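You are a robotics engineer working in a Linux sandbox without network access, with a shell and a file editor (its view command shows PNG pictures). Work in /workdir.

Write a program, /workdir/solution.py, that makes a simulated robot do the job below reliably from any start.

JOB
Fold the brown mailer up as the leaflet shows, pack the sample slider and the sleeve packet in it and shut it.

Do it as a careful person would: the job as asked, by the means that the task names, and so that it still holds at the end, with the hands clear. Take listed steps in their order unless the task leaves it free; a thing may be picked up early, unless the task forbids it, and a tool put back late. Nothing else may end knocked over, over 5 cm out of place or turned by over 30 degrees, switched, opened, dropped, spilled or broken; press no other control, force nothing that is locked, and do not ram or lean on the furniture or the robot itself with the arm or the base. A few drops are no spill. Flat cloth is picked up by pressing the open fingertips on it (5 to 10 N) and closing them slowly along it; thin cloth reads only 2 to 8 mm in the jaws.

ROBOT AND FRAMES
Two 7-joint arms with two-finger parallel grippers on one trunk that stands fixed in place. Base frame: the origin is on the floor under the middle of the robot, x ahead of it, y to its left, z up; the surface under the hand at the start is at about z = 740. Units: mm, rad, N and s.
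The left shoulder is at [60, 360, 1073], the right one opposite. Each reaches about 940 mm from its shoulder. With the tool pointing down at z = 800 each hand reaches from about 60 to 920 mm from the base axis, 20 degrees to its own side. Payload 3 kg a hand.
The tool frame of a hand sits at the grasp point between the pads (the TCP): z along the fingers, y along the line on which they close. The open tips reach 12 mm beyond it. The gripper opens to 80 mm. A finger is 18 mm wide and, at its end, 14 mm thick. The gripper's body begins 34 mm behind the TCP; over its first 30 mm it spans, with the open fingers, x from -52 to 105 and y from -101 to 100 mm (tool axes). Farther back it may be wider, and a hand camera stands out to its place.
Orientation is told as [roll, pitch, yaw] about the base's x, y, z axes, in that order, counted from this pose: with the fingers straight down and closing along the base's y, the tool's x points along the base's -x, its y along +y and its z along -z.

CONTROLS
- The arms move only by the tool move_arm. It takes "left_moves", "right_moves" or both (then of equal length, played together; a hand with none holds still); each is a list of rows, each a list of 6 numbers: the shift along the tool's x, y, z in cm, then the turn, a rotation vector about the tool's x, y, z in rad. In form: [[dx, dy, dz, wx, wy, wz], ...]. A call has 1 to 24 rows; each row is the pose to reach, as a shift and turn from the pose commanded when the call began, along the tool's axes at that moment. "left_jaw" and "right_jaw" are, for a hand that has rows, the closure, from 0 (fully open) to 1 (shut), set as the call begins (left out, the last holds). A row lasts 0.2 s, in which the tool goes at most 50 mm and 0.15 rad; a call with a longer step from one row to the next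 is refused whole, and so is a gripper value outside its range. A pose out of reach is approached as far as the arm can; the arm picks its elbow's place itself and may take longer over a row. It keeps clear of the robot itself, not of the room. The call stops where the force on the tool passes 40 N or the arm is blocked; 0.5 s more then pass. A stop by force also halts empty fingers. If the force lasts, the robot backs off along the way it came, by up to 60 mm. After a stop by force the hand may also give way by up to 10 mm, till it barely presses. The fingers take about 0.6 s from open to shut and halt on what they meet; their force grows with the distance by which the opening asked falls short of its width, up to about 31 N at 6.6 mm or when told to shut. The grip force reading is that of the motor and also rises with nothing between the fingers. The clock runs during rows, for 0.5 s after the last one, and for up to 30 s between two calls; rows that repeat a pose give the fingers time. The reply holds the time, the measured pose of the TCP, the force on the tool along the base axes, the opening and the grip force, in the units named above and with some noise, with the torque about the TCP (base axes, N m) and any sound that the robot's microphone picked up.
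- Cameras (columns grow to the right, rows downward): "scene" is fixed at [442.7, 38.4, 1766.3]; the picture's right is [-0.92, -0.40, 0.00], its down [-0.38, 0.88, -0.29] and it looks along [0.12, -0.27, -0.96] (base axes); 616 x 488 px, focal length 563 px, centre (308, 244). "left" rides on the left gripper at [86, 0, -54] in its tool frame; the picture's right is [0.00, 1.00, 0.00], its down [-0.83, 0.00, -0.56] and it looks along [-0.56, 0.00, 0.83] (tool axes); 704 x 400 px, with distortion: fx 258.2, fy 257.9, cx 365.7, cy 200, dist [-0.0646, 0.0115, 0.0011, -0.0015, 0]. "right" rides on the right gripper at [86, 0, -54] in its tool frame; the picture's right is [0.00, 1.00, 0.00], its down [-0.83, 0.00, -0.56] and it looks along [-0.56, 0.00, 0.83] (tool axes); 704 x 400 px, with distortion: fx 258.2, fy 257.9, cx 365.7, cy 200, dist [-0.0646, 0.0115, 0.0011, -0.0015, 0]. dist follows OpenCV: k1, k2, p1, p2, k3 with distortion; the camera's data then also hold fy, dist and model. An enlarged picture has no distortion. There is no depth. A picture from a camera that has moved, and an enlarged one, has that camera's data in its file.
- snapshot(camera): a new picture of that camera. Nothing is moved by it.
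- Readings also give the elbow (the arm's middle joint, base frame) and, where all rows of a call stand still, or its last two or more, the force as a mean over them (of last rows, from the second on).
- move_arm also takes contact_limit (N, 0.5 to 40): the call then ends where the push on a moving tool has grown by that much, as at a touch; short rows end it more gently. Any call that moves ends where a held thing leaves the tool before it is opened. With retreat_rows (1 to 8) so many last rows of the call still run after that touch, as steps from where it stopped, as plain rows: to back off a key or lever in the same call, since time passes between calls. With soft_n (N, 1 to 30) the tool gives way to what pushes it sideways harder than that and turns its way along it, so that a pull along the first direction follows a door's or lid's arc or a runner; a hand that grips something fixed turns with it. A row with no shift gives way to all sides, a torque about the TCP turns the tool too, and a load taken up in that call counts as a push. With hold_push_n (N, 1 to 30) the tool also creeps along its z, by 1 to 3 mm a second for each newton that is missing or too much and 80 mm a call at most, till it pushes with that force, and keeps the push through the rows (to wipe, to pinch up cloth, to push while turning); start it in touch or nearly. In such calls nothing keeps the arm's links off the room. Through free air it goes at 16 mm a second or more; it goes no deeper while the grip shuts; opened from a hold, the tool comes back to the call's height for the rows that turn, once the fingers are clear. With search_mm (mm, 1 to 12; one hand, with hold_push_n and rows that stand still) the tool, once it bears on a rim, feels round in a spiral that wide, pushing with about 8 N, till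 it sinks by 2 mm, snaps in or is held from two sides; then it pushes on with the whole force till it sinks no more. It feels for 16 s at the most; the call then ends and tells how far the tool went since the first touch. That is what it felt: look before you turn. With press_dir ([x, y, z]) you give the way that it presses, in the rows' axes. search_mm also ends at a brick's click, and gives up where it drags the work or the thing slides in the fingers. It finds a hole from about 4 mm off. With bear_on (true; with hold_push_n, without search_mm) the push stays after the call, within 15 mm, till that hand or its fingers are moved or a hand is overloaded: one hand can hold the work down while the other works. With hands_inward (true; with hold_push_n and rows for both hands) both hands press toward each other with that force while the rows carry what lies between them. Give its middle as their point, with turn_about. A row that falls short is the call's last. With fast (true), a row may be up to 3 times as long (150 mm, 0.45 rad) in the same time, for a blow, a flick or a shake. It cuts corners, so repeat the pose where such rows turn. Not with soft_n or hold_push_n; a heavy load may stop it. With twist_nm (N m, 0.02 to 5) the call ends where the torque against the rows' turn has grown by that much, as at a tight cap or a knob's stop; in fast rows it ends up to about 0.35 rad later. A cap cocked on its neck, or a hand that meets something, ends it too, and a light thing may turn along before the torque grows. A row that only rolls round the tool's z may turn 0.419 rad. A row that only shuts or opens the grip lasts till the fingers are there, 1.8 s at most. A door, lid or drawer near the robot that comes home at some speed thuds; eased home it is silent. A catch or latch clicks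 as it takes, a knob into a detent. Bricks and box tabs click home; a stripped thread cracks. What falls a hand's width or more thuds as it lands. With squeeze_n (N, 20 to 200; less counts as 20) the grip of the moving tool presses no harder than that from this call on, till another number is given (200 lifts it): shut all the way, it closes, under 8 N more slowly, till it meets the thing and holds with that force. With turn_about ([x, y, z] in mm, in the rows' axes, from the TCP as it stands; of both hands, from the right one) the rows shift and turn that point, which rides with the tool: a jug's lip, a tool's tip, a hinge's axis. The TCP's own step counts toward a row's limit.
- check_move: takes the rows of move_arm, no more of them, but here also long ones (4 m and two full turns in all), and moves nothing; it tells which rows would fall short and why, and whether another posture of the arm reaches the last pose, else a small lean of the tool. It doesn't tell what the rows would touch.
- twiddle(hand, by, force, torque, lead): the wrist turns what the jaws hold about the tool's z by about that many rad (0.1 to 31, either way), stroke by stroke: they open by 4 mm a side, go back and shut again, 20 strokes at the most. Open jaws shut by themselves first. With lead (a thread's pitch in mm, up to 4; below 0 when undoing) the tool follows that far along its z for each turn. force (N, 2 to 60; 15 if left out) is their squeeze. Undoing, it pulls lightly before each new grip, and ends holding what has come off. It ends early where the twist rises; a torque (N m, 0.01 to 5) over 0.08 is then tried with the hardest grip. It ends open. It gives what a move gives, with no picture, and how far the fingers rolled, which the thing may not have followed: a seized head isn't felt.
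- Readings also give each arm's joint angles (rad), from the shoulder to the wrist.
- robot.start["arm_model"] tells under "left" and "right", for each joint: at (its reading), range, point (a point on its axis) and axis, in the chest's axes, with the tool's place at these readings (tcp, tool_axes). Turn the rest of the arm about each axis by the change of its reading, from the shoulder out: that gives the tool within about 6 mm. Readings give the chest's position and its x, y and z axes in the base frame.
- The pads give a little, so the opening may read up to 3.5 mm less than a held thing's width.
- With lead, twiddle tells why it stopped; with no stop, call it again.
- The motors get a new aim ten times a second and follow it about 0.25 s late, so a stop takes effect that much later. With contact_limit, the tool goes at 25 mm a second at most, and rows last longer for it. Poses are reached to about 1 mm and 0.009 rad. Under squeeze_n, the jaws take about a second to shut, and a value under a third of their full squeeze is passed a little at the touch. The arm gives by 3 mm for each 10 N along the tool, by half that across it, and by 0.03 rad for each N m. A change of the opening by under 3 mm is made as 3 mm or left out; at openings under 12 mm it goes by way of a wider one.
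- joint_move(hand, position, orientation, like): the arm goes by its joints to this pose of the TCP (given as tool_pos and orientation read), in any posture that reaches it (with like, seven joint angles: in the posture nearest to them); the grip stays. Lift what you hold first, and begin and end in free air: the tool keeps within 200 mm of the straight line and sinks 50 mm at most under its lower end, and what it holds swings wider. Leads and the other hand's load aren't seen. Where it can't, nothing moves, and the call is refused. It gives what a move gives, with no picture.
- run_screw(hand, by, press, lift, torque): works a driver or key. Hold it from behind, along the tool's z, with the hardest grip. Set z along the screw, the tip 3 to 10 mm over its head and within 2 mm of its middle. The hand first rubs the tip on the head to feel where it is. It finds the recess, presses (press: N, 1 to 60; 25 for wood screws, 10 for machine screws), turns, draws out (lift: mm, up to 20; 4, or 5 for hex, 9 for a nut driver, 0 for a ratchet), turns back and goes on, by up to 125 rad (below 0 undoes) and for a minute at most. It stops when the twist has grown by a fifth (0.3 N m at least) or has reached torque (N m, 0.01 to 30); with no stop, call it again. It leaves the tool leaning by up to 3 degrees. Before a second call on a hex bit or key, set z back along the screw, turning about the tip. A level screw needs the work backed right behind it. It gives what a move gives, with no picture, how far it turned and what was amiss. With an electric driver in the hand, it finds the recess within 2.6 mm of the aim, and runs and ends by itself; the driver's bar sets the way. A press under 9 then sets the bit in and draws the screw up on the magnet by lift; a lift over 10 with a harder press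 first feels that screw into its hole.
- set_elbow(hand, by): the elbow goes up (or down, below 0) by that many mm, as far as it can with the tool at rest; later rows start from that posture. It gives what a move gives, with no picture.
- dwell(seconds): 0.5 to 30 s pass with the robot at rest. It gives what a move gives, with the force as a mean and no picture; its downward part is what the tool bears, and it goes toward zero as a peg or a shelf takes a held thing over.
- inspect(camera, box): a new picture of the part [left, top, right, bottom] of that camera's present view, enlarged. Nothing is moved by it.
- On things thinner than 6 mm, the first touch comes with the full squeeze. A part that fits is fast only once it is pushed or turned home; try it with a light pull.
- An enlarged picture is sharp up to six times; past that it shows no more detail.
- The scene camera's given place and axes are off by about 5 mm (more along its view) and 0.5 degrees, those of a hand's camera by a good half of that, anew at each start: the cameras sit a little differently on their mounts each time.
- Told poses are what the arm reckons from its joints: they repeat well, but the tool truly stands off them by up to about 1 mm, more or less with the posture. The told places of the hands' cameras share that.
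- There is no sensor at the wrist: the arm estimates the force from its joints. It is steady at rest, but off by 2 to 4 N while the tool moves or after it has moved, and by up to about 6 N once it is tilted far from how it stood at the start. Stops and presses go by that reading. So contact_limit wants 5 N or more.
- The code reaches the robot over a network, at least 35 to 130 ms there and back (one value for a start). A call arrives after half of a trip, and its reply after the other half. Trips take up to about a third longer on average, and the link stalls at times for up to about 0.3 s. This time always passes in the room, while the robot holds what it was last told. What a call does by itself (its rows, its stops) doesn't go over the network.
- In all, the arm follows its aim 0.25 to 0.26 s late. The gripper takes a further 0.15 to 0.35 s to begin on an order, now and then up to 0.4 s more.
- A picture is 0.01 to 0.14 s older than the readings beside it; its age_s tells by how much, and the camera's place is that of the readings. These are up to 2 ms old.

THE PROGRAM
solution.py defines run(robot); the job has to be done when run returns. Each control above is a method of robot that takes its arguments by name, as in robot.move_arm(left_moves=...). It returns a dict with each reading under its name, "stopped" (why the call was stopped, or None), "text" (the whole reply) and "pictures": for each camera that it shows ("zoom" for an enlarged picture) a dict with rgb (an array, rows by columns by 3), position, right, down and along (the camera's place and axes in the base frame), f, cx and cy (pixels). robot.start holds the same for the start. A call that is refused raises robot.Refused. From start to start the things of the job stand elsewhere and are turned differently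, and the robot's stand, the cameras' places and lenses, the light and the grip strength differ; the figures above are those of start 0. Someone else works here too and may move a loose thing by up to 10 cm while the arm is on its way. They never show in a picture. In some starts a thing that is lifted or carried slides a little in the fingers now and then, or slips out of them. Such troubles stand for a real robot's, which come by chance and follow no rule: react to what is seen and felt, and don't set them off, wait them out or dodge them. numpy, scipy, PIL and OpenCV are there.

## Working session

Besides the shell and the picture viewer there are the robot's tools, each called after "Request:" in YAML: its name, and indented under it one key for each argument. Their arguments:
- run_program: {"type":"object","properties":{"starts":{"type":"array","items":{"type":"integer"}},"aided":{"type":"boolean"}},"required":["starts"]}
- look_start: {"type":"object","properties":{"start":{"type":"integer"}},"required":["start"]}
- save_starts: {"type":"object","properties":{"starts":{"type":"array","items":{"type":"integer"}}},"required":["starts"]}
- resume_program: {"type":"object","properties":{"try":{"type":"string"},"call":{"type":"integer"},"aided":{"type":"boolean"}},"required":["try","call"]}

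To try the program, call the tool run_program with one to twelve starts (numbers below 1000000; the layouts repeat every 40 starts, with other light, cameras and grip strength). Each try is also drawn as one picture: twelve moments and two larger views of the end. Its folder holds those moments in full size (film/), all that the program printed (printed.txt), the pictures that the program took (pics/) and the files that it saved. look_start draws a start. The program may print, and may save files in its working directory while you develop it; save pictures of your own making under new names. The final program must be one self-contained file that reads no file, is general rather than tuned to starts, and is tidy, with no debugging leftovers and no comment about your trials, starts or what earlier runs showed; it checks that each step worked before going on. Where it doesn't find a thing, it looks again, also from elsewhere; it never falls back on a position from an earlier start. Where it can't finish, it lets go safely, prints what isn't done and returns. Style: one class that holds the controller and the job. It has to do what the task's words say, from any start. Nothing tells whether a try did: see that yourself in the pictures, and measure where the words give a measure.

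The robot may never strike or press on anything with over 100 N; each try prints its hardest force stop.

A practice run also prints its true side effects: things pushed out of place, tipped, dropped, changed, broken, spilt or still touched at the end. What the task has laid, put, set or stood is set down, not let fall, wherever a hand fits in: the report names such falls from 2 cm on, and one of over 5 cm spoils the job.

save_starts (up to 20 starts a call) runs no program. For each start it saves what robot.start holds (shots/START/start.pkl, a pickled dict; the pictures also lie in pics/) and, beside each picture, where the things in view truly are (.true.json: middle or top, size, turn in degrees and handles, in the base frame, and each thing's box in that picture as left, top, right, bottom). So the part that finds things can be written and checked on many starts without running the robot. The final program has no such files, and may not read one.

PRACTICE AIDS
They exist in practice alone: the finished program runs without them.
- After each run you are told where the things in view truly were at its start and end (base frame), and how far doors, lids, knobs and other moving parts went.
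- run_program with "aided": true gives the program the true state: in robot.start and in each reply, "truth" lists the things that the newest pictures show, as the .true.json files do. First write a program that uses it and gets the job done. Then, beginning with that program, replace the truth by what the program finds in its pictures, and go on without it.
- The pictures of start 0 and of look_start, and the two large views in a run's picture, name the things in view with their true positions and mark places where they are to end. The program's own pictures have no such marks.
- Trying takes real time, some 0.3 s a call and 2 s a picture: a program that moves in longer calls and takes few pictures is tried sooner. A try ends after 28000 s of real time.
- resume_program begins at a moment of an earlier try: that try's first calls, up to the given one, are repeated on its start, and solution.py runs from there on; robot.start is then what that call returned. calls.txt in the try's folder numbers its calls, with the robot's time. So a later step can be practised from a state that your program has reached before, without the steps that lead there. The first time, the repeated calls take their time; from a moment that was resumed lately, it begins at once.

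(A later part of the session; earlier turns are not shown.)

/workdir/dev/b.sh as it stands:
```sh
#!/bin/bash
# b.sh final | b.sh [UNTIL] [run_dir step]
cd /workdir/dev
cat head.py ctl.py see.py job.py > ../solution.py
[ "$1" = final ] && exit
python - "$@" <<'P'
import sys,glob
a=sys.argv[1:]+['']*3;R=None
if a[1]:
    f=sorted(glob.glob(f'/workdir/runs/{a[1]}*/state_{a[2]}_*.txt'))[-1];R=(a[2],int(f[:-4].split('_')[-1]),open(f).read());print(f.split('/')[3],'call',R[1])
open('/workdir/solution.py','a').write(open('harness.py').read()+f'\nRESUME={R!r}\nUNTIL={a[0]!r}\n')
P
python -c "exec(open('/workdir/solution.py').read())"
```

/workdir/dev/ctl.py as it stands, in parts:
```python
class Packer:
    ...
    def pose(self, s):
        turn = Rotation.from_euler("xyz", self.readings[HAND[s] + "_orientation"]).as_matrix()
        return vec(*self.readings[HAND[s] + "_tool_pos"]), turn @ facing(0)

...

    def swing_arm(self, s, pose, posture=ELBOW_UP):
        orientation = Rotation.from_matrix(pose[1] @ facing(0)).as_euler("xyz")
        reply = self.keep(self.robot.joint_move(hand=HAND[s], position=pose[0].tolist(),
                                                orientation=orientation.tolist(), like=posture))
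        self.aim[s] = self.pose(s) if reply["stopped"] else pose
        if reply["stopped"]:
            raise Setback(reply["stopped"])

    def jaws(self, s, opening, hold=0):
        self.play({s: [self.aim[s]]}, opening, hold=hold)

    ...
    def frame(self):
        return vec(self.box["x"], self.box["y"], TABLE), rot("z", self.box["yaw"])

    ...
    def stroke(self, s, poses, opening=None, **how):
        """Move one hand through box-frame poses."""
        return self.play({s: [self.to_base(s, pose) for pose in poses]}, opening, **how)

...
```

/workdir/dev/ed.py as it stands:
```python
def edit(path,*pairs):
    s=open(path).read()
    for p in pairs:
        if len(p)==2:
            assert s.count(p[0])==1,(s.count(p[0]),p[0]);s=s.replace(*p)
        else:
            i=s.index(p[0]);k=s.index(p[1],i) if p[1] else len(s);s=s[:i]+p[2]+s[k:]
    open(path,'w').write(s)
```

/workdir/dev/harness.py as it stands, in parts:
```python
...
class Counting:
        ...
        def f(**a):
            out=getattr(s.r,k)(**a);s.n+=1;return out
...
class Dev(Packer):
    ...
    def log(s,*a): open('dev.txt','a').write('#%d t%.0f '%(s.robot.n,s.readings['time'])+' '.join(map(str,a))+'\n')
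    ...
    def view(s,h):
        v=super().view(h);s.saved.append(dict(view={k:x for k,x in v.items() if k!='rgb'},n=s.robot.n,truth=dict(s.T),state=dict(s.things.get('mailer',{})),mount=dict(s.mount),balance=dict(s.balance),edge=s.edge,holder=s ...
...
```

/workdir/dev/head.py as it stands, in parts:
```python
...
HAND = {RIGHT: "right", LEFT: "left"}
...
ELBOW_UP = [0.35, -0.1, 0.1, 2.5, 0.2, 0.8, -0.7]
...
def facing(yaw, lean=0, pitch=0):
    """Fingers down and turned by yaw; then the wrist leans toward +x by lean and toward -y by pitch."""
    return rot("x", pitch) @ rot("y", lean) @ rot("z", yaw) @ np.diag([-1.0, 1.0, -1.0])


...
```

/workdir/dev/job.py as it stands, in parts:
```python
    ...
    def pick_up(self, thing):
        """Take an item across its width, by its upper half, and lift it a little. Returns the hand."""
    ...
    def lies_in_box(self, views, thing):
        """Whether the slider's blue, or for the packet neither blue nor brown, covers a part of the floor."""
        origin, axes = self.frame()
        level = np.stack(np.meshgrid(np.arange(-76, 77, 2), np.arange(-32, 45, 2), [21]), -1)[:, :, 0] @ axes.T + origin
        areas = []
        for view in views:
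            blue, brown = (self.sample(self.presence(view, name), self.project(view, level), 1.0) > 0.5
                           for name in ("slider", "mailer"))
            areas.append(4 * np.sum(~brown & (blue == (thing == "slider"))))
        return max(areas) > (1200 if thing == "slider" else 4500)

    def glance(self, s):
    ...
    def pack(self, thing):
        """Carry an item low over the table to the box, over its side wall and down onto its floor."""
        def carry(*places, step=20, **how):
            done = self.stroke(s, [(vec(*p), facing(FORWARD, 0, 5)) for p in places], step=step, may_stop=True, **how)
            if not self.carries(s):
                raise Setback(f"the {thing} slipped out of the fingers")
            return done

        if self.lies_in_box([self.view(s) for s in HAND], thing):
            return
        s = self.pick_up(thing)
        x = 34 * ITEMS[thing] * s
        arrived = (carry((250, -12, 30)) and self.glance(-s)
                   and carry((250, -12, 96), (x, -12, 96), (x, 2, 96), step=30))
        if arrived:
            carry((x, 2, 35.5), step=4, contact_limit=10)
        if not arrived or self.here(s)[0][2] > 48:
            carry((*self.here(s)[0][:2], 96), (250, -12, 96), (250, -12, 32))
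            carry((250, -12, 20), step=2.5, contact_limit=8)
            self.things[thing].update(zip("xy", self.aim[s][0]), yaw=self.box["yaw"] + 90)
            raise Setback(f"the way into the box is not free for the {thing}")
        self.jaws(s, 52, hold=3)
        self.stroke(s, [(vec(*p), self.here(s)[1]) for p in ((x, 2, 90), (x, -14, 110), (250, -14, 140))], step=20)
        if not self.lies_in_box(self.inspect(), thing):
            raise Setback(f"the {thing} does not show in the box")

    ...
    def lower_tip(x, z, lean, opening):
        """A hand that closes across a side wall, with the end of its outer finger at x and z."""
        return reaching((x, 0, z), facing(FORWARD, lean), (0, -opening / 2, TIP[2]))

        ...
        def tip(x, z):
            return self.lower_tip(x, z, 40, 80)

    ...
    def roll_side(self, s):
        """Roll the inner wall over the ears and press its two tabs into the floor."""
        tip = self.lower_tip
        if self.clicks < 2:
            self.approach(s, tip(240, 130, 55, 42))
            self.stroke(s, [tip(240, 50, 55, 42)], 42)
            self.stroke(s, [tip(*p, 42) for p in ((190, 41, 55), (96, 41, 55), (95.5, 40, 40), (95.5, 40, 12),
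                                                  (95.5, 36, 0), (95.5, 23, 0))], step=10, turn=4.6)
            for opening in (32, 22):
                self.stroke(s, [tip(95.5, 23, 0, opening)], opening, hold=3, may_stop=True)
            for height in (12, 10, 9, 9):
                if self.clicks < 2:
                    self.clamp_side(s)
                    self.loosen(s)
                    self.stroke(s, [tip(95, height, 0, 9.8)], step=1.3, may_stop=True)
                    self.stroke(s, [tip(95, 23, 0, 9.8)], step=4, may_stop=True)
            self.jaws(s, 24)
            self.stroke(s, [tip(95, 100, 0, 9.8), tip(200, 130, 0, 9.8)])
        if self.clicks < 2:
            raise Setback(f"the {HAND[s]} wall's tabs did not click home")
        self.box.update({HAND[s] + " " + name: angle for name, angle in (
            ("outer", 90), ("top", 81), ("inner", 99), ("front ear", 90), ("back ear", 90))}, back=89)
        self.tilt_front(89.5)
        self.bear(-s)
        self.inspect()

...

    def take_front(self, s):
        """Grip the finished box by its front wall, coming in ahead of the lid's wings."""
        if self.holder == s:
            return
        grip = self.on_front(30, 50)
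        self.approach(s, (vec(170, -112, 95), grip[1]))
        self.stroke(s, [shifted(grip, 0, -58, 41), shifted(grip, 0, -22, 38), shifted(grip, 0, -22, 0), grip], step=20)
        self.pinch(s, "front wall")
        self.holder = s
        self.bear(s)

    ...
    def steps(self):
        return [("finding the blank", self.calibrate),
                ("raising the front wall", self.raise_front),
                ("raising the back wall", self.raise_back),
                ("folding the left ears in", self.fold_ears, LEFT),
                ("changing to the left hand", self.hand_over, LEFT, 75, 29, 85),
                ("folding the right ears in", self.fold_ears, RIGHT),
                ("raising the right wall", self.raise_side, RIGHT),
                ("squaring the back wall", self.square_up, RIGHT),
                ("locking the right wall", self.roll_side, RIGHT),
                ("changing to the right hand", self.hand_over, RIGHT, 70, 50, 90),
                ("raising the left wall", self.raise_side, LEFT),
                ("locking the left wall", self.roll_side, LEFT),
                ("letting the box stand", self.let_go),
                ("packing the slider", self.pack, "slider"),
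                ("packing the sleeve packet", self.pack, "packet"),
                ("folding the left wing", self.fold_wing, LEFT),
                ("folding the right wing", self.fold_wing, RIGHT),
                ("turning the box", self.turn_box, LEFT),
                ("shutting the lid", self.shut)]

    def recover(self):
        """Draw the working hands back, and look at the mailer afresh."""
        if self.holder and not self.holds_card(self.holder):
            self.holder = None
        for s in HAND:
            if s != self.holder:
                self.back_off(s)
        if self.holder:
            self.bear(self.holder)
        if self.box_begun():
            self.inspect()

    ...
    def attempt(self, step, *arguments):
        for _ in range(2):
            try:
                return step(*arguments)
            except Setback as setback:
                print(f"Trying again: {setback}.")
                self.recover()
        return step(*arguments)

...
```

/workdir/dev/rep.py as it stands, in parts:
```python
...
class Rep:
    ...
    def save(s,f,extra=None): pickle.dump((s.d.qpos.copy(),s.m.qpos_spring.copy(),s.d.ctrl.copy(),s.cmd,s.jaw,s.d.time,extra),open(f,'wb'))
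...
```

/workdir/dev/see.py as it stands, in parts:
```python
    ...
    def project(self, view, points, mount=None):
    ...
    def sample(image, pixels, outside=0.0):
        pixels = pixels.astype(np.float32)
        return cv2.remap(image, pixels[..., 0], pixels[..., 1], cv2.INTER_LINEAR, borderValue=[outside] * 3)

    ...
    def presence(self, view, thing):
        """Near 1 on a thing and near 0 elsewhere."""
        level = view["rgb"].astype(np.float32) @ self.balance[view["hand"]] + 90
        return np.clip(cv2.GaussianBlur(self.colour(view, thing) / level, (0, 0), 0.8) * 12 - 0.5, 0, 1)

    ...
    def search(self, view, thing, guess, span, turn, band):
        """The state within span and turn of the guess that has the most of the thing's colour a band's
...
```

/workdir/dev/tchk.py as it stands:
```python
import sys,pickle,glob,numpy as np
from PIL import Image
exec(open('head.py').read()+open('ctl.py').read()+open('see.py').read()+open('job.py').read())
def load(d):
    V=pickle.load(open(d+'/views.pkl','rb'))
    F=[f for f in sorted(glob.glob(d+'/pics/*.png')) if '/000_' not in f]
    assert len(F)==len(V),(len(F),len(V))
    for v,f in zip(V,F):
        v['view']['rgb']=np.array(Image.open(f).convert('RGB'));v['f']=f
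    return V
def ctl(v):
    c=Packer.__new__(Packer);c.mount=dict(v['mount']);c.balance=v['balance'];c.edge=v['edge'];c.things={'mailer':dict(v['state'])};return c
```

```bash
cd /workdir; cat > dev/t6.py <<'P'
import json,glob,re,numpy as np,sys
for d in sorted(sum([glob.glob('runs/%s*'%p) for p in sys.argv[1:]],[])):
    T=open(d+'/dev.txt').read().split('\n');L={}
    M=None
    for l in open(d+'/log.txt'):
        r=json.loads(l);M=r['truth'].get('mailer',M);r['M']=M;L[r['n']]=r
    out=[]
    for key,h in(('raise_front','right'),('raise_back','right'),('fold_earsL','right'),('hand_overL','left'),('raise_sideR','left'),('square_upR','left'),('roll_sideR','left'),('hand_overR','right'),('raise_sideL','right')):
        l=[l for l in T if re.match(r'#\d+ t\d+ '+key+' ',l)]
        if not l: continue
        n=int(re.match(r'#(\d+)',l[0])[1]);e=re.search(r'true-est\((\S+) (\S+) \S+ (\S+)\)',l[0])
        r=L[max(k for k in L if k<=n)];p=np.array(r[h+'_tool_pos']);M=r['M'];a=np.radians(M[3])
        x=(p[0]-M[0])*np.cos(a)+(p[1]-M[1])*np.sin(a)
        out.append('%5.1f(%4s)'%(x,e[1]))
    sq=[l for l in T if ' square_upR' in l]
    n0=[int(re.match(r'#(\d+)',l)[1]) for l in T if ' raise_sideR' in l or ' square_upR' in l]
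    print(d[5:].ljust(11),*out,np.diff(n0),re.findall(r'back~\S+',sq[0]) if sq else '')
P
python dev/t6.py 071 072 073
```

```text
071_start0   70.0( 0.2)  70.9(-1.1)  70.8(-1.3) -74.2(-1.1) -74.0(-1.2) -73.7(-1.1) [12] ['back~88(88)']
071_start1   67.9( 2.0)  68.5( 0.4)  68.8( 0.2) -75.5( 0.8) -75.8( 1.0) -75.1( 0.8) -75.3( 1.4)  69.0( 0.3)  68.5(-0.4) [23] ['back~86(86)']
071_start10  68.1( 1.8)  69.4(-1.1)  69.6(-1.6) -73.7( 0.8) -73.5( 0.6) -74.7( 1.5) [12] ['back~87(87)']
071_start12  67.3( 3.2)  68.0( 0.0) [] 
071_start18  68.6( 1.7)  68.9( 0.6)  68.1( 0.8) -74.7( 1.5) -74.9(-0.7) -75.3(-0.8) [12] ['back~88(87)']
071_start2   68.0( 1.8)  68.6(-0.0)  69.2(-0.2) -75.3( 1.2) -75.6( 1.2) -76.3( 2.0) -75.4( 1.9)  67.7(-0.4)  67.9(-0.4) [12] ['back~86(87)']
071_start24  69.6( 0.5)  69.9(-0.1)  69.8( 0.0) -75.1(-1.0) -75.2(-1.1) -75.0(-0.6) -75.1( 0.3)  70.2(-1.5)  71.4(-0.5) [11] ['back~87(87)']
071_start3   69.6(-0.1)  70.1(-3.0)  70.5(-3.7) -70.7(-1.9) -71.2(-1.5) -72.1(-1.3) -71.7(-0.8)  70.3(-3.7)  69.9(-3.2) [23] ['back~86(86)']
071_start38  69.5( 0.3)  69.9(-1.3)  70.3(-2.2) -72.5(-1.2) -73.1(-0.7) -72.6(-1.5) -73.1( 0.4)  68.7(-2.1)  69.3(-2.1) [12] ['back~86(86)']
071_start39  68.2( 1.3) [] 
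071_start4  [] 
071_start5   69.7(-0.0)  70.5(-1.5)  69.7(-1.3) -72.4( 0.3) -71.8(-0.2) -72.6(-0.4) -72.8( 1.0)  70.1(-2.3)  69.7(-1.6) [23] ['back~86(87)']
072_start0  [] 
072_start10  68.6( 2.1)  68.8(-1.2)  69.1(-1.3) -75.1( 1.3) -75.0( 0.7) -74.6( 0.5) -75.2( 1.9)  69.1(-0.9)  69.0(-1.2) [12] ['back~87(87)']
072_start11  69.3( 0.9)  68.8( 0.2)  69.4(-0.6) -75.5( 0.3) -75.5( 0.1) -75.4( 0.5) -76.1( 1.1)  70.8(-0.8)  70.3( 0.1) [12] ['back~87(87)']
072_start12 [] 
072_start13  68.3( 1.5)  67.6( 1.0)  68.0( 0.6) -75.5(-0.1) -75.3( 0.1) -74.7(-0.4) -74.7( 0.4)  69.9( 0.4)  70.3( 0.2) [12] ['back~87(87)']
072_start14  70.6(-0.1)  70.8(-1.7)  70.7(-1.7) -73.8(-1.3) -73.7(-1.3) -73.9(-1.2) -73.6(-0.8)  70.7(-0.9)  71.0(-0.8) [12] ['back~87(88)']
072_start18  67.6( 3.2)  67.3( 0.2)  66.7( 0.5) -74.9( 2.6) -75.1(-0.3) -74.4(-0.2) -74.5( 2.8)  67.5(-0.2)  68.0(-0.5) [11] ['back~88(87)']
072_start39 [] 
072_start4   66.7( 2.9)  67.1(-2.4)  66.8(-1.9) -73.8(-2.3) -74.8(-1.8) -73.6(-2.3) -73.4(-2.0)  71.3(-2.2)  71.8(-2.7) [12] ['back~87(87)']
072_start7   69.1( 0.9)  69.4(-0.1)  69.6( 0.0) -74.3(-0.0) -73.6(-0.8) -74.8(-0.3) -74.0(-0.1)  70.2(-1.1)  69.7(-0.5) [12] ['back~87(87)']
072_start8   65.9( 3.5)  67.5(-0.9)  66.6(-0.5) -74.8( 1.9) -74.9( 1.9) -74.5( 1.9) -73.4( 2.1)  68.1(-0.3)  68.4(-1.2) [12] ['back~87(87)']
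072_start9   69.1( 1.3)  69.5(-1.0)  69.3(-0.8) -74.6(-0.2) -74.1(-1.0) -74.1(-1.3) -74.1(-1.2)  71.4(-1.7)  70.6(-1.3) [11] ['back~86(86)']
073_start0   69.4( 1.0)  69.9(-1.4)  70.2(-1.4) -73.2(-1.9) -72.9(-1.6) -72.6(-1.1) -72.6(-0.6)  70.8(-1.5)  70.3(-0.7) [12] ['back~87(88)']
073_start10  69.1( 1.2)  69.5(-1.4)  69.5(-1.4) -74.1( 0.9) -74.3( 1.1) -73.7( 0.6) -73.6( 1.6)  68.6(-1.2)  68.3(-1.5) [11] ['back~87(88)']
073_start12  67.0( 3.3)  67.8( 0.2)  67.8( 0.0) -75.0( 1.7) -74.9( 2.1) -74.9( 2.0) -74.4( 2.1)  68.9(-0.7)  68.2(-0.2) [12] ['back~86(87)']
073_start15  66.3( 4.0)  66.8(-0.8)  66.6(-0.8) -75.4( 1.6) -75.0( 0.9) -74.6( 0.7) -73.9( 1.6)  68.7(-0.9)  68.6(-1.0) [12] ['back~87(88)']
073_start17  69.1( 0.9)  69.5(-0.6)  69.9(-1.3) -74.4(-0.1) -73.6(-0.7) -73.7(-0.3) -73.7( 0.3)  69.1(-0.5)  69.1(-0.7) [11] ['back~86(86)']
073_start19  69.6( 0.3)  70.1(-1.6)  70.0(-1.8) -73.3(-0.5) -74.0( 0.1) -73.7(-0.6) -73.8( 0.2)  70.5(-1.9)  70.9(-2.4) [12] ['back~87(88)']
073_start21  66.7( 3.5)  67.2( 0.2)  67.3(-0.2) -75.6( 1.8) -75.8( 2.0) -75.8( 2.2) -75.3( 2.0)  68.9(-0.2)  67.8( 0.7) [12] ['back~87(87)']
073_start22  68.9( 0.6)  68.7(-2.2)  68.6(-2.5) -72.3( 1.1) -72.2( 1.3) [] 
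073_start23  68.7( 1.5)  68.5( 0.4)  68.4( 0.5) -75.2(-0.1) -75.7( 0.1) -75.6( 0.3) -75.1(-0.0)  69.7( 0.3)  69.7(-0.0) [12] ['back~87(88)']
073_start26  68.5( 1.0)  69.9(-0.7)  69.6(-1.1) -73.5(-0.3) -73.9(-0.3) -73.0(-1.0) -73.8( 0.2)  70.6(-1.1)  71.3(-1.7) [12] ['back~87(87)']
073_start27  65.9( 3.9)  66.3(-0.0)  66.4(-0.0) -74.8( 3.8) -75.1( 3.4) -75.7( 3.4) -75.9( 4.1)  66.6(-0.1)  65.8(-0.4) [12] ['back~88(88)']
073_start39  69.9(-0.1)  69.9(-0.7)  69.8(-0.8) -73.4(-0.7) -73.8(-0.4) -74.8( 0.3) -74.1( 0.7)  69.9(-1.6)  70.3(-1.8) [12] ['back~87(87)']
```

```bash
cd /workdir/dev; cat > t7.py <<'P'
from tchk import *
ims=[]
for r,n in (('073_start19',(276,277)),('073_start0',None),('073_start21',None)):
    V=load('../runs/'+r);H=[i for i,v in enumerate(V) if v['holder']]
    if n: W=[v for v in V if v['n'] in n]
    else:
        import re
        k=int(re.search(r'#(\d+) t\d+ packpacket',open('../runs/'+r+'/dev.txt').read())[1]);W=[v for v in V if v['n']<=k][-2:]
    row=[]
    for v in W:
        c=ctl(v);origin,axes=c.frame();view=v['view']
        level = np.stack(np.meshgrid(np.arange(-100, 100, .5), np.arange(70, -70, -.5), [21]), -1)[:, :, 0] @ axes.T + origin
        row.append(c.sample(view['rgb'],c.project(view,level)))
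    ims.append(np.hstack(row))
Image.fromarray(np.vstack(ims)).save('/tmp/a.png')
P
python t7.py
```

```text
(no output)
```

View /tmp/a.png

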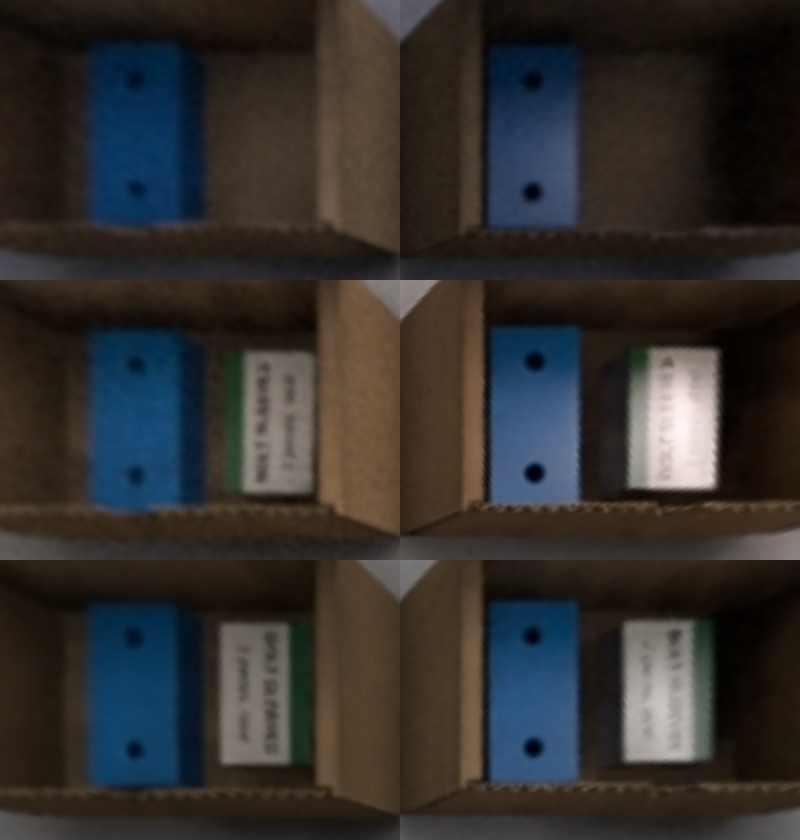

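```bash
cd /workdir/dev; cat > t5.py <<'P'
from tchk import *
import re
for r in sorted(glob.glob('../runs/073*')+glob.glob('../runs/072*')+glob.glob('../runs/071*')):
    T=open(r+'/dev.txt').read()
    if 'packpacket' not in T: continue
    V=load(r);out=[]
    for key in ('let_go','packslider','packpacket'):
        k=int(re.search(r'#(\d+) t\d+ '+key,T)[1]);W=[v for v in V if v['n']<=k][-2:];a=[]
        for v in W:
            c=ctl(v);origin,axes=c.frame();view=v['view']
            level = np.stack(np.meshgrid(np.arange(-76, 77, 2), np.arange(-32, 45, 2), [21]), -1)[:, :, 0] @ axes.T + origin
            rgb=c.sample(cv2.GaussianBlur(view['rgb'],(0,0),1),c.project(view,level))*c.balance[view['hand']]
            R,G,B=np.moveaxis(rgb,-1,0);lo=rgb.min(2)
            a.append((round(4*np.sum((lo>0.72*rgb.max(2))&(lo>2*np.percentile(lo,50)+5))/100),round(4*np.sum(B>1.3*np.maximum(R,G)+5)/100)))
        out.append('%2d,%2d/%2d,%2d'%(a[0][0],a[1][0],a[0][1],a[1][1]))
    print(r[-11:].ljust(12),*out,sep='   ')
P
python t5.py
```

```text
/071_start1     0, 0/ 0, 0    0, 1/41,26   24,25/41,26
/071_start2     0, 0/ 0, 0    0, 0/41,27   24,23/40,28
071_start24     0, 0/ 0, 0    0, 0/40,26   24,23/39,27
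/071_start3     0, 0/ 0, 0    0, 0/40,30   25,23/40,30
071_start38     0, 0/ 0, 0    0, 0/40,31   24,27/39,31
/071_start5     0, 0/ 0, 0    0, 0/41,27   25,23/40,26
072_start11     0, 0/ 0, 0    0, 1/41,17   26,22/40,17
072_start13     0, 0/ 0, 0    0, 0/40,24   26,24/40,25
072_start14     0, 0/ 0, 0    0, 0/40,32   25,25/40,32
072_start18     0, 0/ 0, 0    0, 0/42,27   25,25/41,27
/072_start4     0, 0/ 0, 0    0, 0/41,32   25,27/40,32
/072_start7     0, 0/ 0, 0    0, 0/39,25   25,25/39,25
/072_start8     0, 0/ 0, 0    0, 0/41,32   25,25/41,32
/072_start9     0, 0/ 0, 0    0, 0/42,30   25,26/41,31
/073_start0     0, 0/ 0, 0    0, 0/41,27   25,27/40,28
073_start10     0, 0/ 0, 0    0, 0/40,30   24,25/40,31
073_start12     0, 0/ 0, 0    0, 0/40,29   24,26/39,30
073_start15     0, 0/ 0, 0    0, 0/40,30   25,24/40,31
073_start17     0, 0/ 0, 0    0, 0/36,14   25,24/37,15
073_start19     0, 0/ 0, 0    0, 1/40,16    0, 1/41,17
073_start21     0, 0/ 0, 0    0, 0/40,32   25,25/40,33
073_start23     0, 0/ 0, 0    0, 1/41,25   26,24/41,25
073_start26     0, 0/ 0, 0    0, 0/41,25   25,22/41,29
073_start27     0, 0/ 0, 0    0, 0/41,27   25,25/40,27
073_start39     0, 0/ 0, 0    0, 0/41,22   24,25/41,23
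```

```bash
cd /workdir; cat dev/rl4.py; python dev/rl4.py 073_start0 190 206; echo; python dev/rl4.py 073_start0 243 258 left; echo;  python dev/rl4.py 073_start17 173 190
```

```text
import sys,json,glob,numpy as np
d=sorted(glob.glob(f'/workdir/runs/{sys.argv[1]}'))[-1];a,b=int(sys.argv[2]),int(sys.argv[3]);h=sys.argv[4] if len(sys.argv)>4 else 'right';o_='left' if h=='right' else 'right'
S=lambda a:np.sin(np.radians(a));C=lambda a:np.cos(np.radians(a));T={}
for l in open(d+'/log.txt'):
    r=json.loads(l);T.update(r['truth'])
    if a<=r['n']<=b:
        o,t,i=[T[h+x] for x in(' outer',' top',' inner')];m=T['mailer'];p=np.array(r[h+'_tool_pos'])-[m[0],m[1],740];y=m[3]
        print(r['n'],o,t,i,'tab %.1f %.1f'%(93.3+63*C(o)+6.8*C(o+t)+62*C(o+t+i),1.5+63*S(o)+6.8*S(o+t)+63.3*S(o+t+i)),'tcp %.1f %.1f %.1f'%(p[0]*C(y)+p[1]*S(y),-p[0]*S(y)+p[1]*C(y),p[2]),'gap %.1f grip %.0f'%(r[h+'_finger_gap'],r[h+'_gripper_force']),np.round(r[h+'_wrist_force']).astype(int),np.round(r[o_+'_wrist_force']).astype(int),'f',T['front'],'b',T['back'])
190 89.8 70.1 41.2 tab 29.3 44.0 tcp 84.1 -4.5 60.7 gap 42.2 grip 0 [ 1 -2  3] [-1  3 10] f 91.4 b 87.7
191 87.6 79.3 66.5 tab 52.3 15.2 tcp 75.4 -2.1 35.1 gap 42.2 grip 0 [-1  0  1] [ 0  0 11] f 91.3 b 87.0
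192 88.1 77.0 76.7 tab 59.5 10.4 tcp 79.9 -2.3 35.4 gap 33.2 grip 1 [ 0  1 -1] [-1  0 11] f 91.3 b 87.0
193 88.9 75.1 90.2 tab 71.1 5.5 tcp 85.2 -2.5 35.3 gap 22.6 grip 1 [-2  2 -3] [-1  0 11] f 91.3 b 86.9
194 90.0 70.1 110.0 tab 87.0 3.5 tcp 89.6 -2.2 35.3 gap 9.2 grip 20 [ 1 -4 -2] [-2  0 13] f 91.2 b 86.6
195 90.0 70.1 110.0 tab 87.0 3.5 tcp 90.0 -2.7 35.2 gap 9.2 grip 20 [-1  3 -2] [-1 -1 12] f 91.2 b 86.6
196 89.7 69.5 106.0 tab 82.1 3.8 tcp 89.5 -2.8 35.3 gap 15.3 grip 1 [ 0  0 -2] [-1 -2 12] f 91.2 b 86.6
197 90.0 69.1 110.7 tab 86.7 3.6 tcp 89.7 -2.8 35.4 gap 9.4 grip 2 [ 0 -2 -1] [-1 -1 12] f 91.2 b 86.5
198 89.7 81.0 99.0 tab 86.6 2.3 tcp 89.8 -1.9 32.9 gap 9.7 grip 3 [-4 -3 20] [ 0 -4 12] f 91.2 b 87.8
199 89.7 81.4 98.9 tab 86.9 2.3 tcp 90.4 -2.7 34.4 gap 9.5 grip 3 [ 0  2 -3] [-1  0 12] f 91.2 b 87.8
200 89.6 80.6 98.6 tab 85.7 2.4 tcp 91.3 -2.3 35.4 gap 23.6 grip 0 [ 0 -2 -3] [-2 -2 11] f 91.2 b 87.8
201 89.6 80.6 98.6 tab 85.7 2.4 tcp 195.1 -1.0 141.6 gap 23.6 grip 0 [ 0 -1 -1] [-2  0 13] f 91.2 b 87.9
202 89.6 80.6 98.7 tab 85.8 2.4 tcp 195.1 -0.8 141.7 gap 23.6 grip 0 [ 0 -1  0] [ 3 -1  9] f 90.0 b 87.9
203 89.6 80.6 98.7 tab 85.8 2.4 tcp 195.2 -0.9 141.7 gap 23.6 grip 0 [ 0 -1  0] [2 0 8] f 89.9 b 87.9
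204 89.6 80.6 98.7 tab 85.8 2.4 tcp 290.9 2.5 219.9 gap 23.6 grip 0 [-1 -2 -1] [2 1 9] f 89.7 b 87.9
205 89.6 80.6 98.7 tab 85.8 2.4 tcp 180.5 -78.9 350.4 gap 23.6 grip 0 [ 0 -3 -2] [2 0 8] f 89.6 b 87.9
206 89.6 80.6 98.7 tab 85.8 2.4 tcp 181.2 -77.8 350.3 gap 80.1 grip 0 [ 0 -3 -2] [2 0 8] f 89.5 b 87.9

243 89.3 98.0 62.9 tab 66.3 4.1 tcp -83.8 -1.5 35.8 gap 23.3 grip 6 [-2  0  2] [0 0 8] f 89.9 b 88.1
244 89.1 90.9 72.8 tab 69.2 4.0 tcp -85.2 -1.7 36.3 gap 21.1 grip 18 [-1 -3  0] [0 0 8] f 89.8 b 88.1
245 89.0 81.7 86.1 tab 73.5 4.0 tcp -86.4 -0.8 36.9 gap 17.7 grip 17 [-2  2  2] [ 1 -1  8] f 89.8 b 88.1
246 89.3 74.8 96.7 tab 77.6 3.9 tcp -87.9 -0.7 37.0 gap 14.6 grip 16 [1 4 2] [ 0 -2  8] f 89.8 b 88.1
247 89.5 71.3 103.0 tab 80.7 3.8 tcp -88.8 -0.4 37.0 gap 12.8 grip 18 [ 0 -1  3] [ 1 -1  8] f 89.8 b 88.1
248 89.9 69.3 109.6 tab 85.8 3.6 tcp -90.2 -1.0 37.2 gap 11.6 grip 17 [ 0 -1  2] [1 0 8] f 89.8 b 88.1
249 89.7 77.8 102.5 tab 87.0 2.7 tcp -90.7 -1.3 36.9 gap 11.7 grip 18 [ 0 -3  2] [2 0 7] f 89.4 b 88.1
250 90.1 80.4 99.9 tab 86.9 2.3 tcp -90.2 -1.2 36.1 gap 9.4 grip 18 [-1  1  3] [ 1 -1  8] f 89.7 b 88.1
251 90.0 80.4 99.9 tab 86.9 2.3 tcp -90.2 -1.1 36.1 gap 9.4 grip 19 [0 1 2] [ 0  1 10] f 89.9 b 88.1
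252 89.6 80.5 98.8 tab 85.9 2.4 tcp -90.4 -1.4 36.2 gap 15.3 grip 0 [ 0  0 -1] [0 1 9] f 90.0 b 88.1
253 89.7 80.7 99.6 tab 86.9 2.3 tcp -90.3 -1.5 36.2 gap 9.5 grip 3 [ 0  0 -1] [ 0  0 10] f 90.1 b 88.1
254 90.1 87.8 92.6 tab 86.9 1.5 tcp -89.7 -0.8 31.6 gap 10.0 grip 4 [-6  4 19] [1 1 9] f 90.0 b 88.1
255 89.6 88.3 92.1 tab 86.9 1.4 tcp -90.0 -1.5 34.0 gap 9.5 grip 2 [ 1  1 -4] [ 0 -1 10] f 90.5 b 88.1
256 89.6 88.0 91.4 tab 85.9 1.5 tcp -89.5 -1.6 35.5 gap 23.6 grip 0 [-1 -1 -1] [1 0 9] f 90.7 b 88.1
257 89.6 88.0 91.4 tab 85.9 1.5 tcp -193.3 -1.0 142.2 gap 23.6 grip 0 [-1  0 -2] [1 0 9] f 90.5 b 89.4
258 89.6 88.0 91.4 tab 85.9 1.5 tcp -193.4 -1.0 142.2 gap 23.6 grip 0 [-1  0 -2] [ 2  1 10] f 90.5 b 89.4

173 88.9 97.7 55.6 tab 58.8 7.7 tcp 80.3 -1.3 35.9 gap 30.4 grip 2 [ 2 -1  0] [ 0  0 10] f 91.1 b 86.3
174 89.1 97.2 64.1 tab 66.7 4.1 tcp 84.0 -1.3 35.9 gap 23.3 grip 5 [ 1  2 -1] [ 0  0 10] f 91.1 b 86.3
175 89.8 81.1 85.7 tab 72.4 4.0 tcp 85.3 -1.1 36.9 gap 18.2 grip 17 [ 0 -2  6] [ 1 -4  9] f 91.0 b 86.3
176 89.8 73.8 97.6 tab 77.5 3.9 tcp 88.1 -0.5 37.3 gap 14.6 grip 18 [ 2 -3  0] [ 0  0 10] f 91.0 b 86.3
177 89.7 69.9 106.1 tab 82.6 3.7 tcp 89.9 -0.7 37.4 gap 11.4 grip 25 [-2 -1  2] [ 1 -1  9] f 91.0 b 86.3
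178 89.9 70.7 109.4 tab 87.0 3.5 tcp 90.6 -1.0 37.5 gap 10.1 grip 25 [1 2 1] [1 0 9] f 91.0 b 86.3
179 89.9 70.2 109.9 tab 87.0 3.5 tcp 90.7 -1.0 37.4 gap 10.8 grip 26 [1 2 3] [ 0  0 11] f 91.0 b 86.3
180 90.0 69.2 110.9 tab 87.1 3.6 tcp 90.1 -1.1 37.3 gap 11.4 grip 25 [2 3 2] [ 1 -1  9] f 91.0 b 86.3
181 89.9 80.5 99.8 tab 86.9 2.3 tcp 90.2 -1.1 36.6 gap 9.2 grip 24 [1 0 3] [ 1 -1  8] f 91.0 b 86.4
182 89.6 80.6 98.7 tab 85.8 2.4 tcp 90.3 -1.2 35.5 gap 15.2 grip 0 [ 1 -2 -2] [ 1 -1  9] f 91.2 b 87.6
183 90.2 80.9 99.3 tab 86.8 2.3 tcp 89.9 -0.7 35.5 gap 9.6 grip 3 [ 2 -4  0] [ 2 -1  9] f 91.2 b 87.7
184 90.4 86.6 93.8 tab 86.9 1.6 tcp 90.0 -0.4 31.6 gap 10.1 grip 4 [-3 -6 16] [2 0 8] f 91.2 b 87.9
185 89.7 87.0 93.4 tab 86.9 1.6 tcp 90.5 -1.1 33.5 gap 9.6 grip 3 [ 2 -4 -4] [ 0  2 10] f 91.2 b 88.0
186 89.6 86.5 93.4 tab 86.4 1.7 tcp 90.0 -1.4 35.0 gap 23.6 grip 0 [ 1 -1 -1] [ 1  0 10] f 91.2 b 88.0
187 89.6 86.5 93.3 tab 86.3 1.7 tcp 195.5 -0.7 142.0 gap 23.6 grip 0 [0 0 0] [ 0  0 10] f 91.2 b 88.0
188 89.6 86.0 93.3 tab 85.8 1.7 tcp 195.3 -0.7 142.0 gap 23.6 grip 0 [ 1 -1  0] [1 0 9] f 89.8 b 88.0
189 89.6 86.0 93.3 tab 85.8 1.7 tcp 290.5 3.1 220.4 gap 23.6 grip 0 [ 0 -2  0] [1 0 9] f 89.7 b 88.0
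190 89.6 86.0 93.3 tab 85.8 1.7 tcp 180.9 -78.4 349.8 gap 23.6 grip 0 [ 2  0 -1] [ 1  0 10] f 89.5 b 88.0
```

```bash
cd /workdir/dev; python - <<'P'
from ed import edit
edit('job.py',
('''        """Whether the slider's blue, or for the packet neither blue nor brown, covers a part of the floor."""''',
 '''        """Whether the slider's blue or the packet's white covers a part of the box's floor."""'''),
('''            blue, brown = (self.sample(self.presence(view, name), self.project(view, level), 1.0) > 0.5
                           for name in ("slider", "mailer"))
            areas.append(4 * np.sum(~brown & (blue == (thing == "slider"))))
        return max(areas) > (1200 if thing == "slider" else 4500)
''','''            rgb = self.sample(cv2.GaussianBlur(view["rgb"], (0, 0), 1), self.project(view, level))
            rgb = rgb * self.balance[view["hand"]]
            blue = rgb[..., 2] > 1.3 * rgb[..., :2].max(2) + 5
            white = rgb.min(2) > np.maximum(0.72 * rgb.max(2), 2 * np.median(rgb.min(2)) + 5)
            areas.append(4 * np.sum(blue if thing == "slider" else white))
        return max(areas) > 1200
'''),
('''        if self.lies_in_box([self.view(s) for s in HAND], thing):
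            return
        s = self.pick_up(thing)
''','''        if thing in self.lifted and self.lies_in_box([self.view(s) for s in HAND], thing):
            return
        s = self.pick_up(thing)
        self.lifted.add(thing)
'''),
('LEFT, 75, 29, 85','LEFT, 76.5, 29, 85'),
('''                    self.stroke(s, [tip(95, height, 0, 9.8)], step=1.3, may_stop=True)
                    self.stroke(s, [tip(95, 23, 0, 9.8)], step=4, may_stop=True)
            self.jaws(s, 24)
''','''                    self.seat_side(s, height)
            self.seat_side(s, 11)
            self.jaws(s, 24)
'''),
('''    def take_front(self, s):''','''    def seat_side(self, s, height):
        """Press on a side wall's top with the palm."""
        self.stroke(s, [self.lower_tip(95, height, 0, 9.8)], step=1.3, may_stop=True)
        self.stroke(s, [self.lower_tip(95, 23, 0, 9.8)], step=4, may_stop=True)

    def take_front(self, s):'''),
('''            except Setback as setback:''','''            except (Setback, self.robot.Refused) as setback:'''),
)
edit('ctl.py',
('''        self.holder = None
''','''        self.holder = None
        self.lifted = set()
'''),
('''    def swing_arm(self, s, pose, posture=ELBOW_UP):
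        orientation''','''    def swing_arm(self, s, pose, posture=ELBOW_UP):
        """Go to a pose in a given posture; by way of an upright hand if there is no direct way."""
        try:
            self.turn_joints(s, pose, posture)
        except self.robot.Refused:
            self.turn_joints(s, (pose[0] + [0, 0, 60], facing(0)), ELBOW_UP)
            self.turn_joints(s, pose, posture)

    def turn_joints(self, s, pose, posture):
        orientation'''))
P
cd /workdir; dev/b.sh "" 073_start17 shut
```

```text
073_start17 call 371
```

Request:
resume_program:
  try: "073_start17"
  call: 371
  aided: true

```text
start 17: the program ran to its end; ended at 790 s after 37 calls; force stops 0; side effects: none; picture: runs/074_start17/film.png
truly, at the start (base frame, mm): brown mailer middle [541.0, 48.0, 741.0], turned -121.0 degrees; sample slider middle [752.0, 159.0, 749.0], turned 124.0 degrees; brown mailer inside top [544.0, 46.0, 743.0], turned -121.0 degrees; sleeve packet middle [688.0, -312.0, 749.0], turned 154.0 degrees; brown mailer left front ear middle [527.0, 189.0, 741.0], turned to -0.0 degrees (shut 90.0, open 0.0); brown mailer left outer wall middle [605.0, 156.0, 741.0], turned to -0.0 degrees (shut 90.0, open 0.0); brown mailer left wall top middle [623.0, 186.0, 741.0], turned to 0.0 degrees (shut 90.0, open 0.0); brown mailer front wall middle [467.0, 92.0, 741.0], turned to 0.0 degrees (shut 90.0, open 0.0); brown mailer right lid wing middle [632.0, -129.0, 741.0], turned to 0.0 degrees (shut 90.0, open 0.0); brown mailer left inner wall middle [640.0, 215.0, 741.0], turned to 0.0 degrees (shut 90.0, open 0.0); brown mailer right back ear middle [555.0, -92.0, 741.0], turned to 0.0 degrees (shut 90.0, open 0.0); brown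 mailer left back ear middle [671.0, 103.0, 741.0], turned to 0.0 degrees (shut 90.0, open 0.0); brown mailer right wall top middle [459.0, -89.0, 741.0], turned to 0.0 degrees (shut 90.0, open 0.0); brown mailer right inner wall middle [441.0, -118.0, 741.0], turned to 0.0 degrees (shut 90.0, open 0.0); brown mailer right outer wall middle [477.0, -59.0, 741.0], turned to -0.0 degrees (shut 90.0, open 0.0); brown mailer lid middle [686.0, -38.0, 741.0], turned to -0.0 degrees (shut 90.0, open 0.0)
truly, at the end (base frame, mm): brown mailer right wall top middle [399.0, 4.0, 805.0], turned to 85.9 degrees (shut 90.0, open 0.0); brown mailer lid middle [490.0, 4.0, 802.0], turned to 91.4 degrees (shut 90.0, open 0.0); brown mailer front wall middle [489.0, 59.0, 773.0], turned to 89.3 degrees (shut 90.0, open 0.0); brown mailer tuck flap middle [490.0, 56.0, 772.0], turned to 88.2 degrees (shut 90.0, open 0.0); brown mailer back wall middle [490.0, -49.0, 773.0], turned to 91.0 degrees (shut 90.0, open 0.0); brown mailer right lid wing middle [408.0, 3.0, 779.0], turned to 91.3 degrees (shut 90.0, open 0.0); brown mailer right outer wall middle [396.0, 4.0, 773.0], turned to 89.6 degrees (shut 90.0, open 0.0); brown mailer left wall top middle [580.0, 5.0, 805.0], turned to 88.5 degrees (shut 90.0, open 0.0); brown mailer left inner wall middle [576.0, 5.0, 774.0], turned to 90.8 degrees (shut 90.0, open 0.0); brown mailer left outer wall middle [583.0, 5.0, 773.0], turned to 89.6 degrees (shut 90.0, open 0.0)
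truly, parts that move: brown mailer left front ear turns from 90 (shut) to 0 (open) degrees: -0 at the start, -0 to 159.4 on the way, 89.5 at the end; brown mailer left outer wall turns from 90 (shut) to 0 (open) degrees: -0 at the start, -0 to 90.4 on the way, 89.6 at the end; brown mailer left wall top turns from 90 (shut) to 0 (open) degrees: 0 at the start, 0 to 99.2 on the way, 88.5 at the end; brown mailer front wall turns from 90 (shut) to 0 (open) degrees: 0 at the start, -3.5 to 97.9 on the way, 89.3 at the end; brown mailer right lid wing turns from 90 (shut) to 0 (open) degrees: 0 at the start, -1.3 to 158.9 on the way, 91.3 at the end; brown mailer left inner wall turns from 90 (shut) to 0 (open) degrees: 0 at the start, 0 to 104.3 on the way, 90.8 at the end; brown mailer right back ear turns from 90 (shut) to 0 (open) degrees: 0 at the start, -0.2 to 158.2 on the way, 89.5 at the end; brown mailer left back ear turns from 90 (shut) to 0 (open) degrees: 0 at the start, 0 to 159 on the way, 89.5 at the end
OK
```

```bash
cd /workdir; sed -n 370,380p runs/074_start17/calls.txt; python - <<'P'
import json
for l in list(open('/workdir/runs/074_start17/log.txt'))[:7]:
    r=json.loads(l);print(r['n'],r['time'],r['right_tool_pos'],r['right_orientation'],r['right_joint angles'])
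P
dev/b.sh; ls runs/074_start17 runs/074_start17/film; ls /workdir /tmp/*.png | head -40
```

```text
370 703.6 s move_arm
371 703.7 s snapshot
372 705.5 s move_arm
373 708.4 s joint_move
374 711.1 s joint_move
375 713.2 s move_arm
376 715.8 s move_arm
377 717.6 s move_arm
378 720.4 s joint_move
379 723.1 s move_arm
380 724.7 s move_arm
371 703.7 [410.3, -178.9, 1089.8] [0.003, -0.36, 1.15] [0.363, -0.634, 0.035, 2.7, 0.361, 0.841, -0.969]
372 705.5 [489.3, -290.1, 959.9] [0.005, -0.361, 1.152] [0.367, -0.218, -0.264, 2.677, 0.508, 0.552, -1.47]
373 708.4 [489.3, -289.8, 1020.0] [-0.004, 0.0, 0.0] [-0.311, -0.304, 0.464, 2.506, 0.166, 0.916, 0.033]
374 711.1 [490.1, -289.8, 959.4] [-0.014, 1.291, -1.579] [-1.536, 0.49, 1.293, 2.477, 0.89, 1.114, 0.717]
375 713.2 [490.3, -119.4, 829.4] [-0.01, 1.291, -1.574] [-0.922, 0.956, 1.058, 2.396, 1.091, 0.562, 0.449]
376 715.8 [489.9, -68.1, 791.6] [-0.01, 1.291, -1.574] [-0.771, 1.121, 1.026, 2.295, 1.155, 0.445, 0.349]
377 717.6 [489.9, -68.2, 791.7] [-0.01, 1.29, -1.574] [-0.771, 1.119, 1.025, 2.295, 1.155, 0.445, 0.349]
runs/074_start17:
calls.txt
dev.txt
film
film.png
log.txt
pics
printed.txt
solution.py
state_shut_371.txt
views.pkl

runs/074_start17/film:
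00_0s.png
01_44s.png
02_69s.png
03_105s.png
04_139s.png
05_194s.png
06_249s.png
07_350s.png
08_435s.png
09_601s.png
10_706s.png
11_790s.png
/tmp/a.png
/tmp/b.png
/tmp/leaf.png
/tmp/m.png
/tmp/m0.png
/tmp/m1.png
/tmp/m2.png
/tmp/m3.png
/tmp/rep.png
/tmp/v.png

/workdir:
dev
pics
runs
shots
solution.py
start0
```

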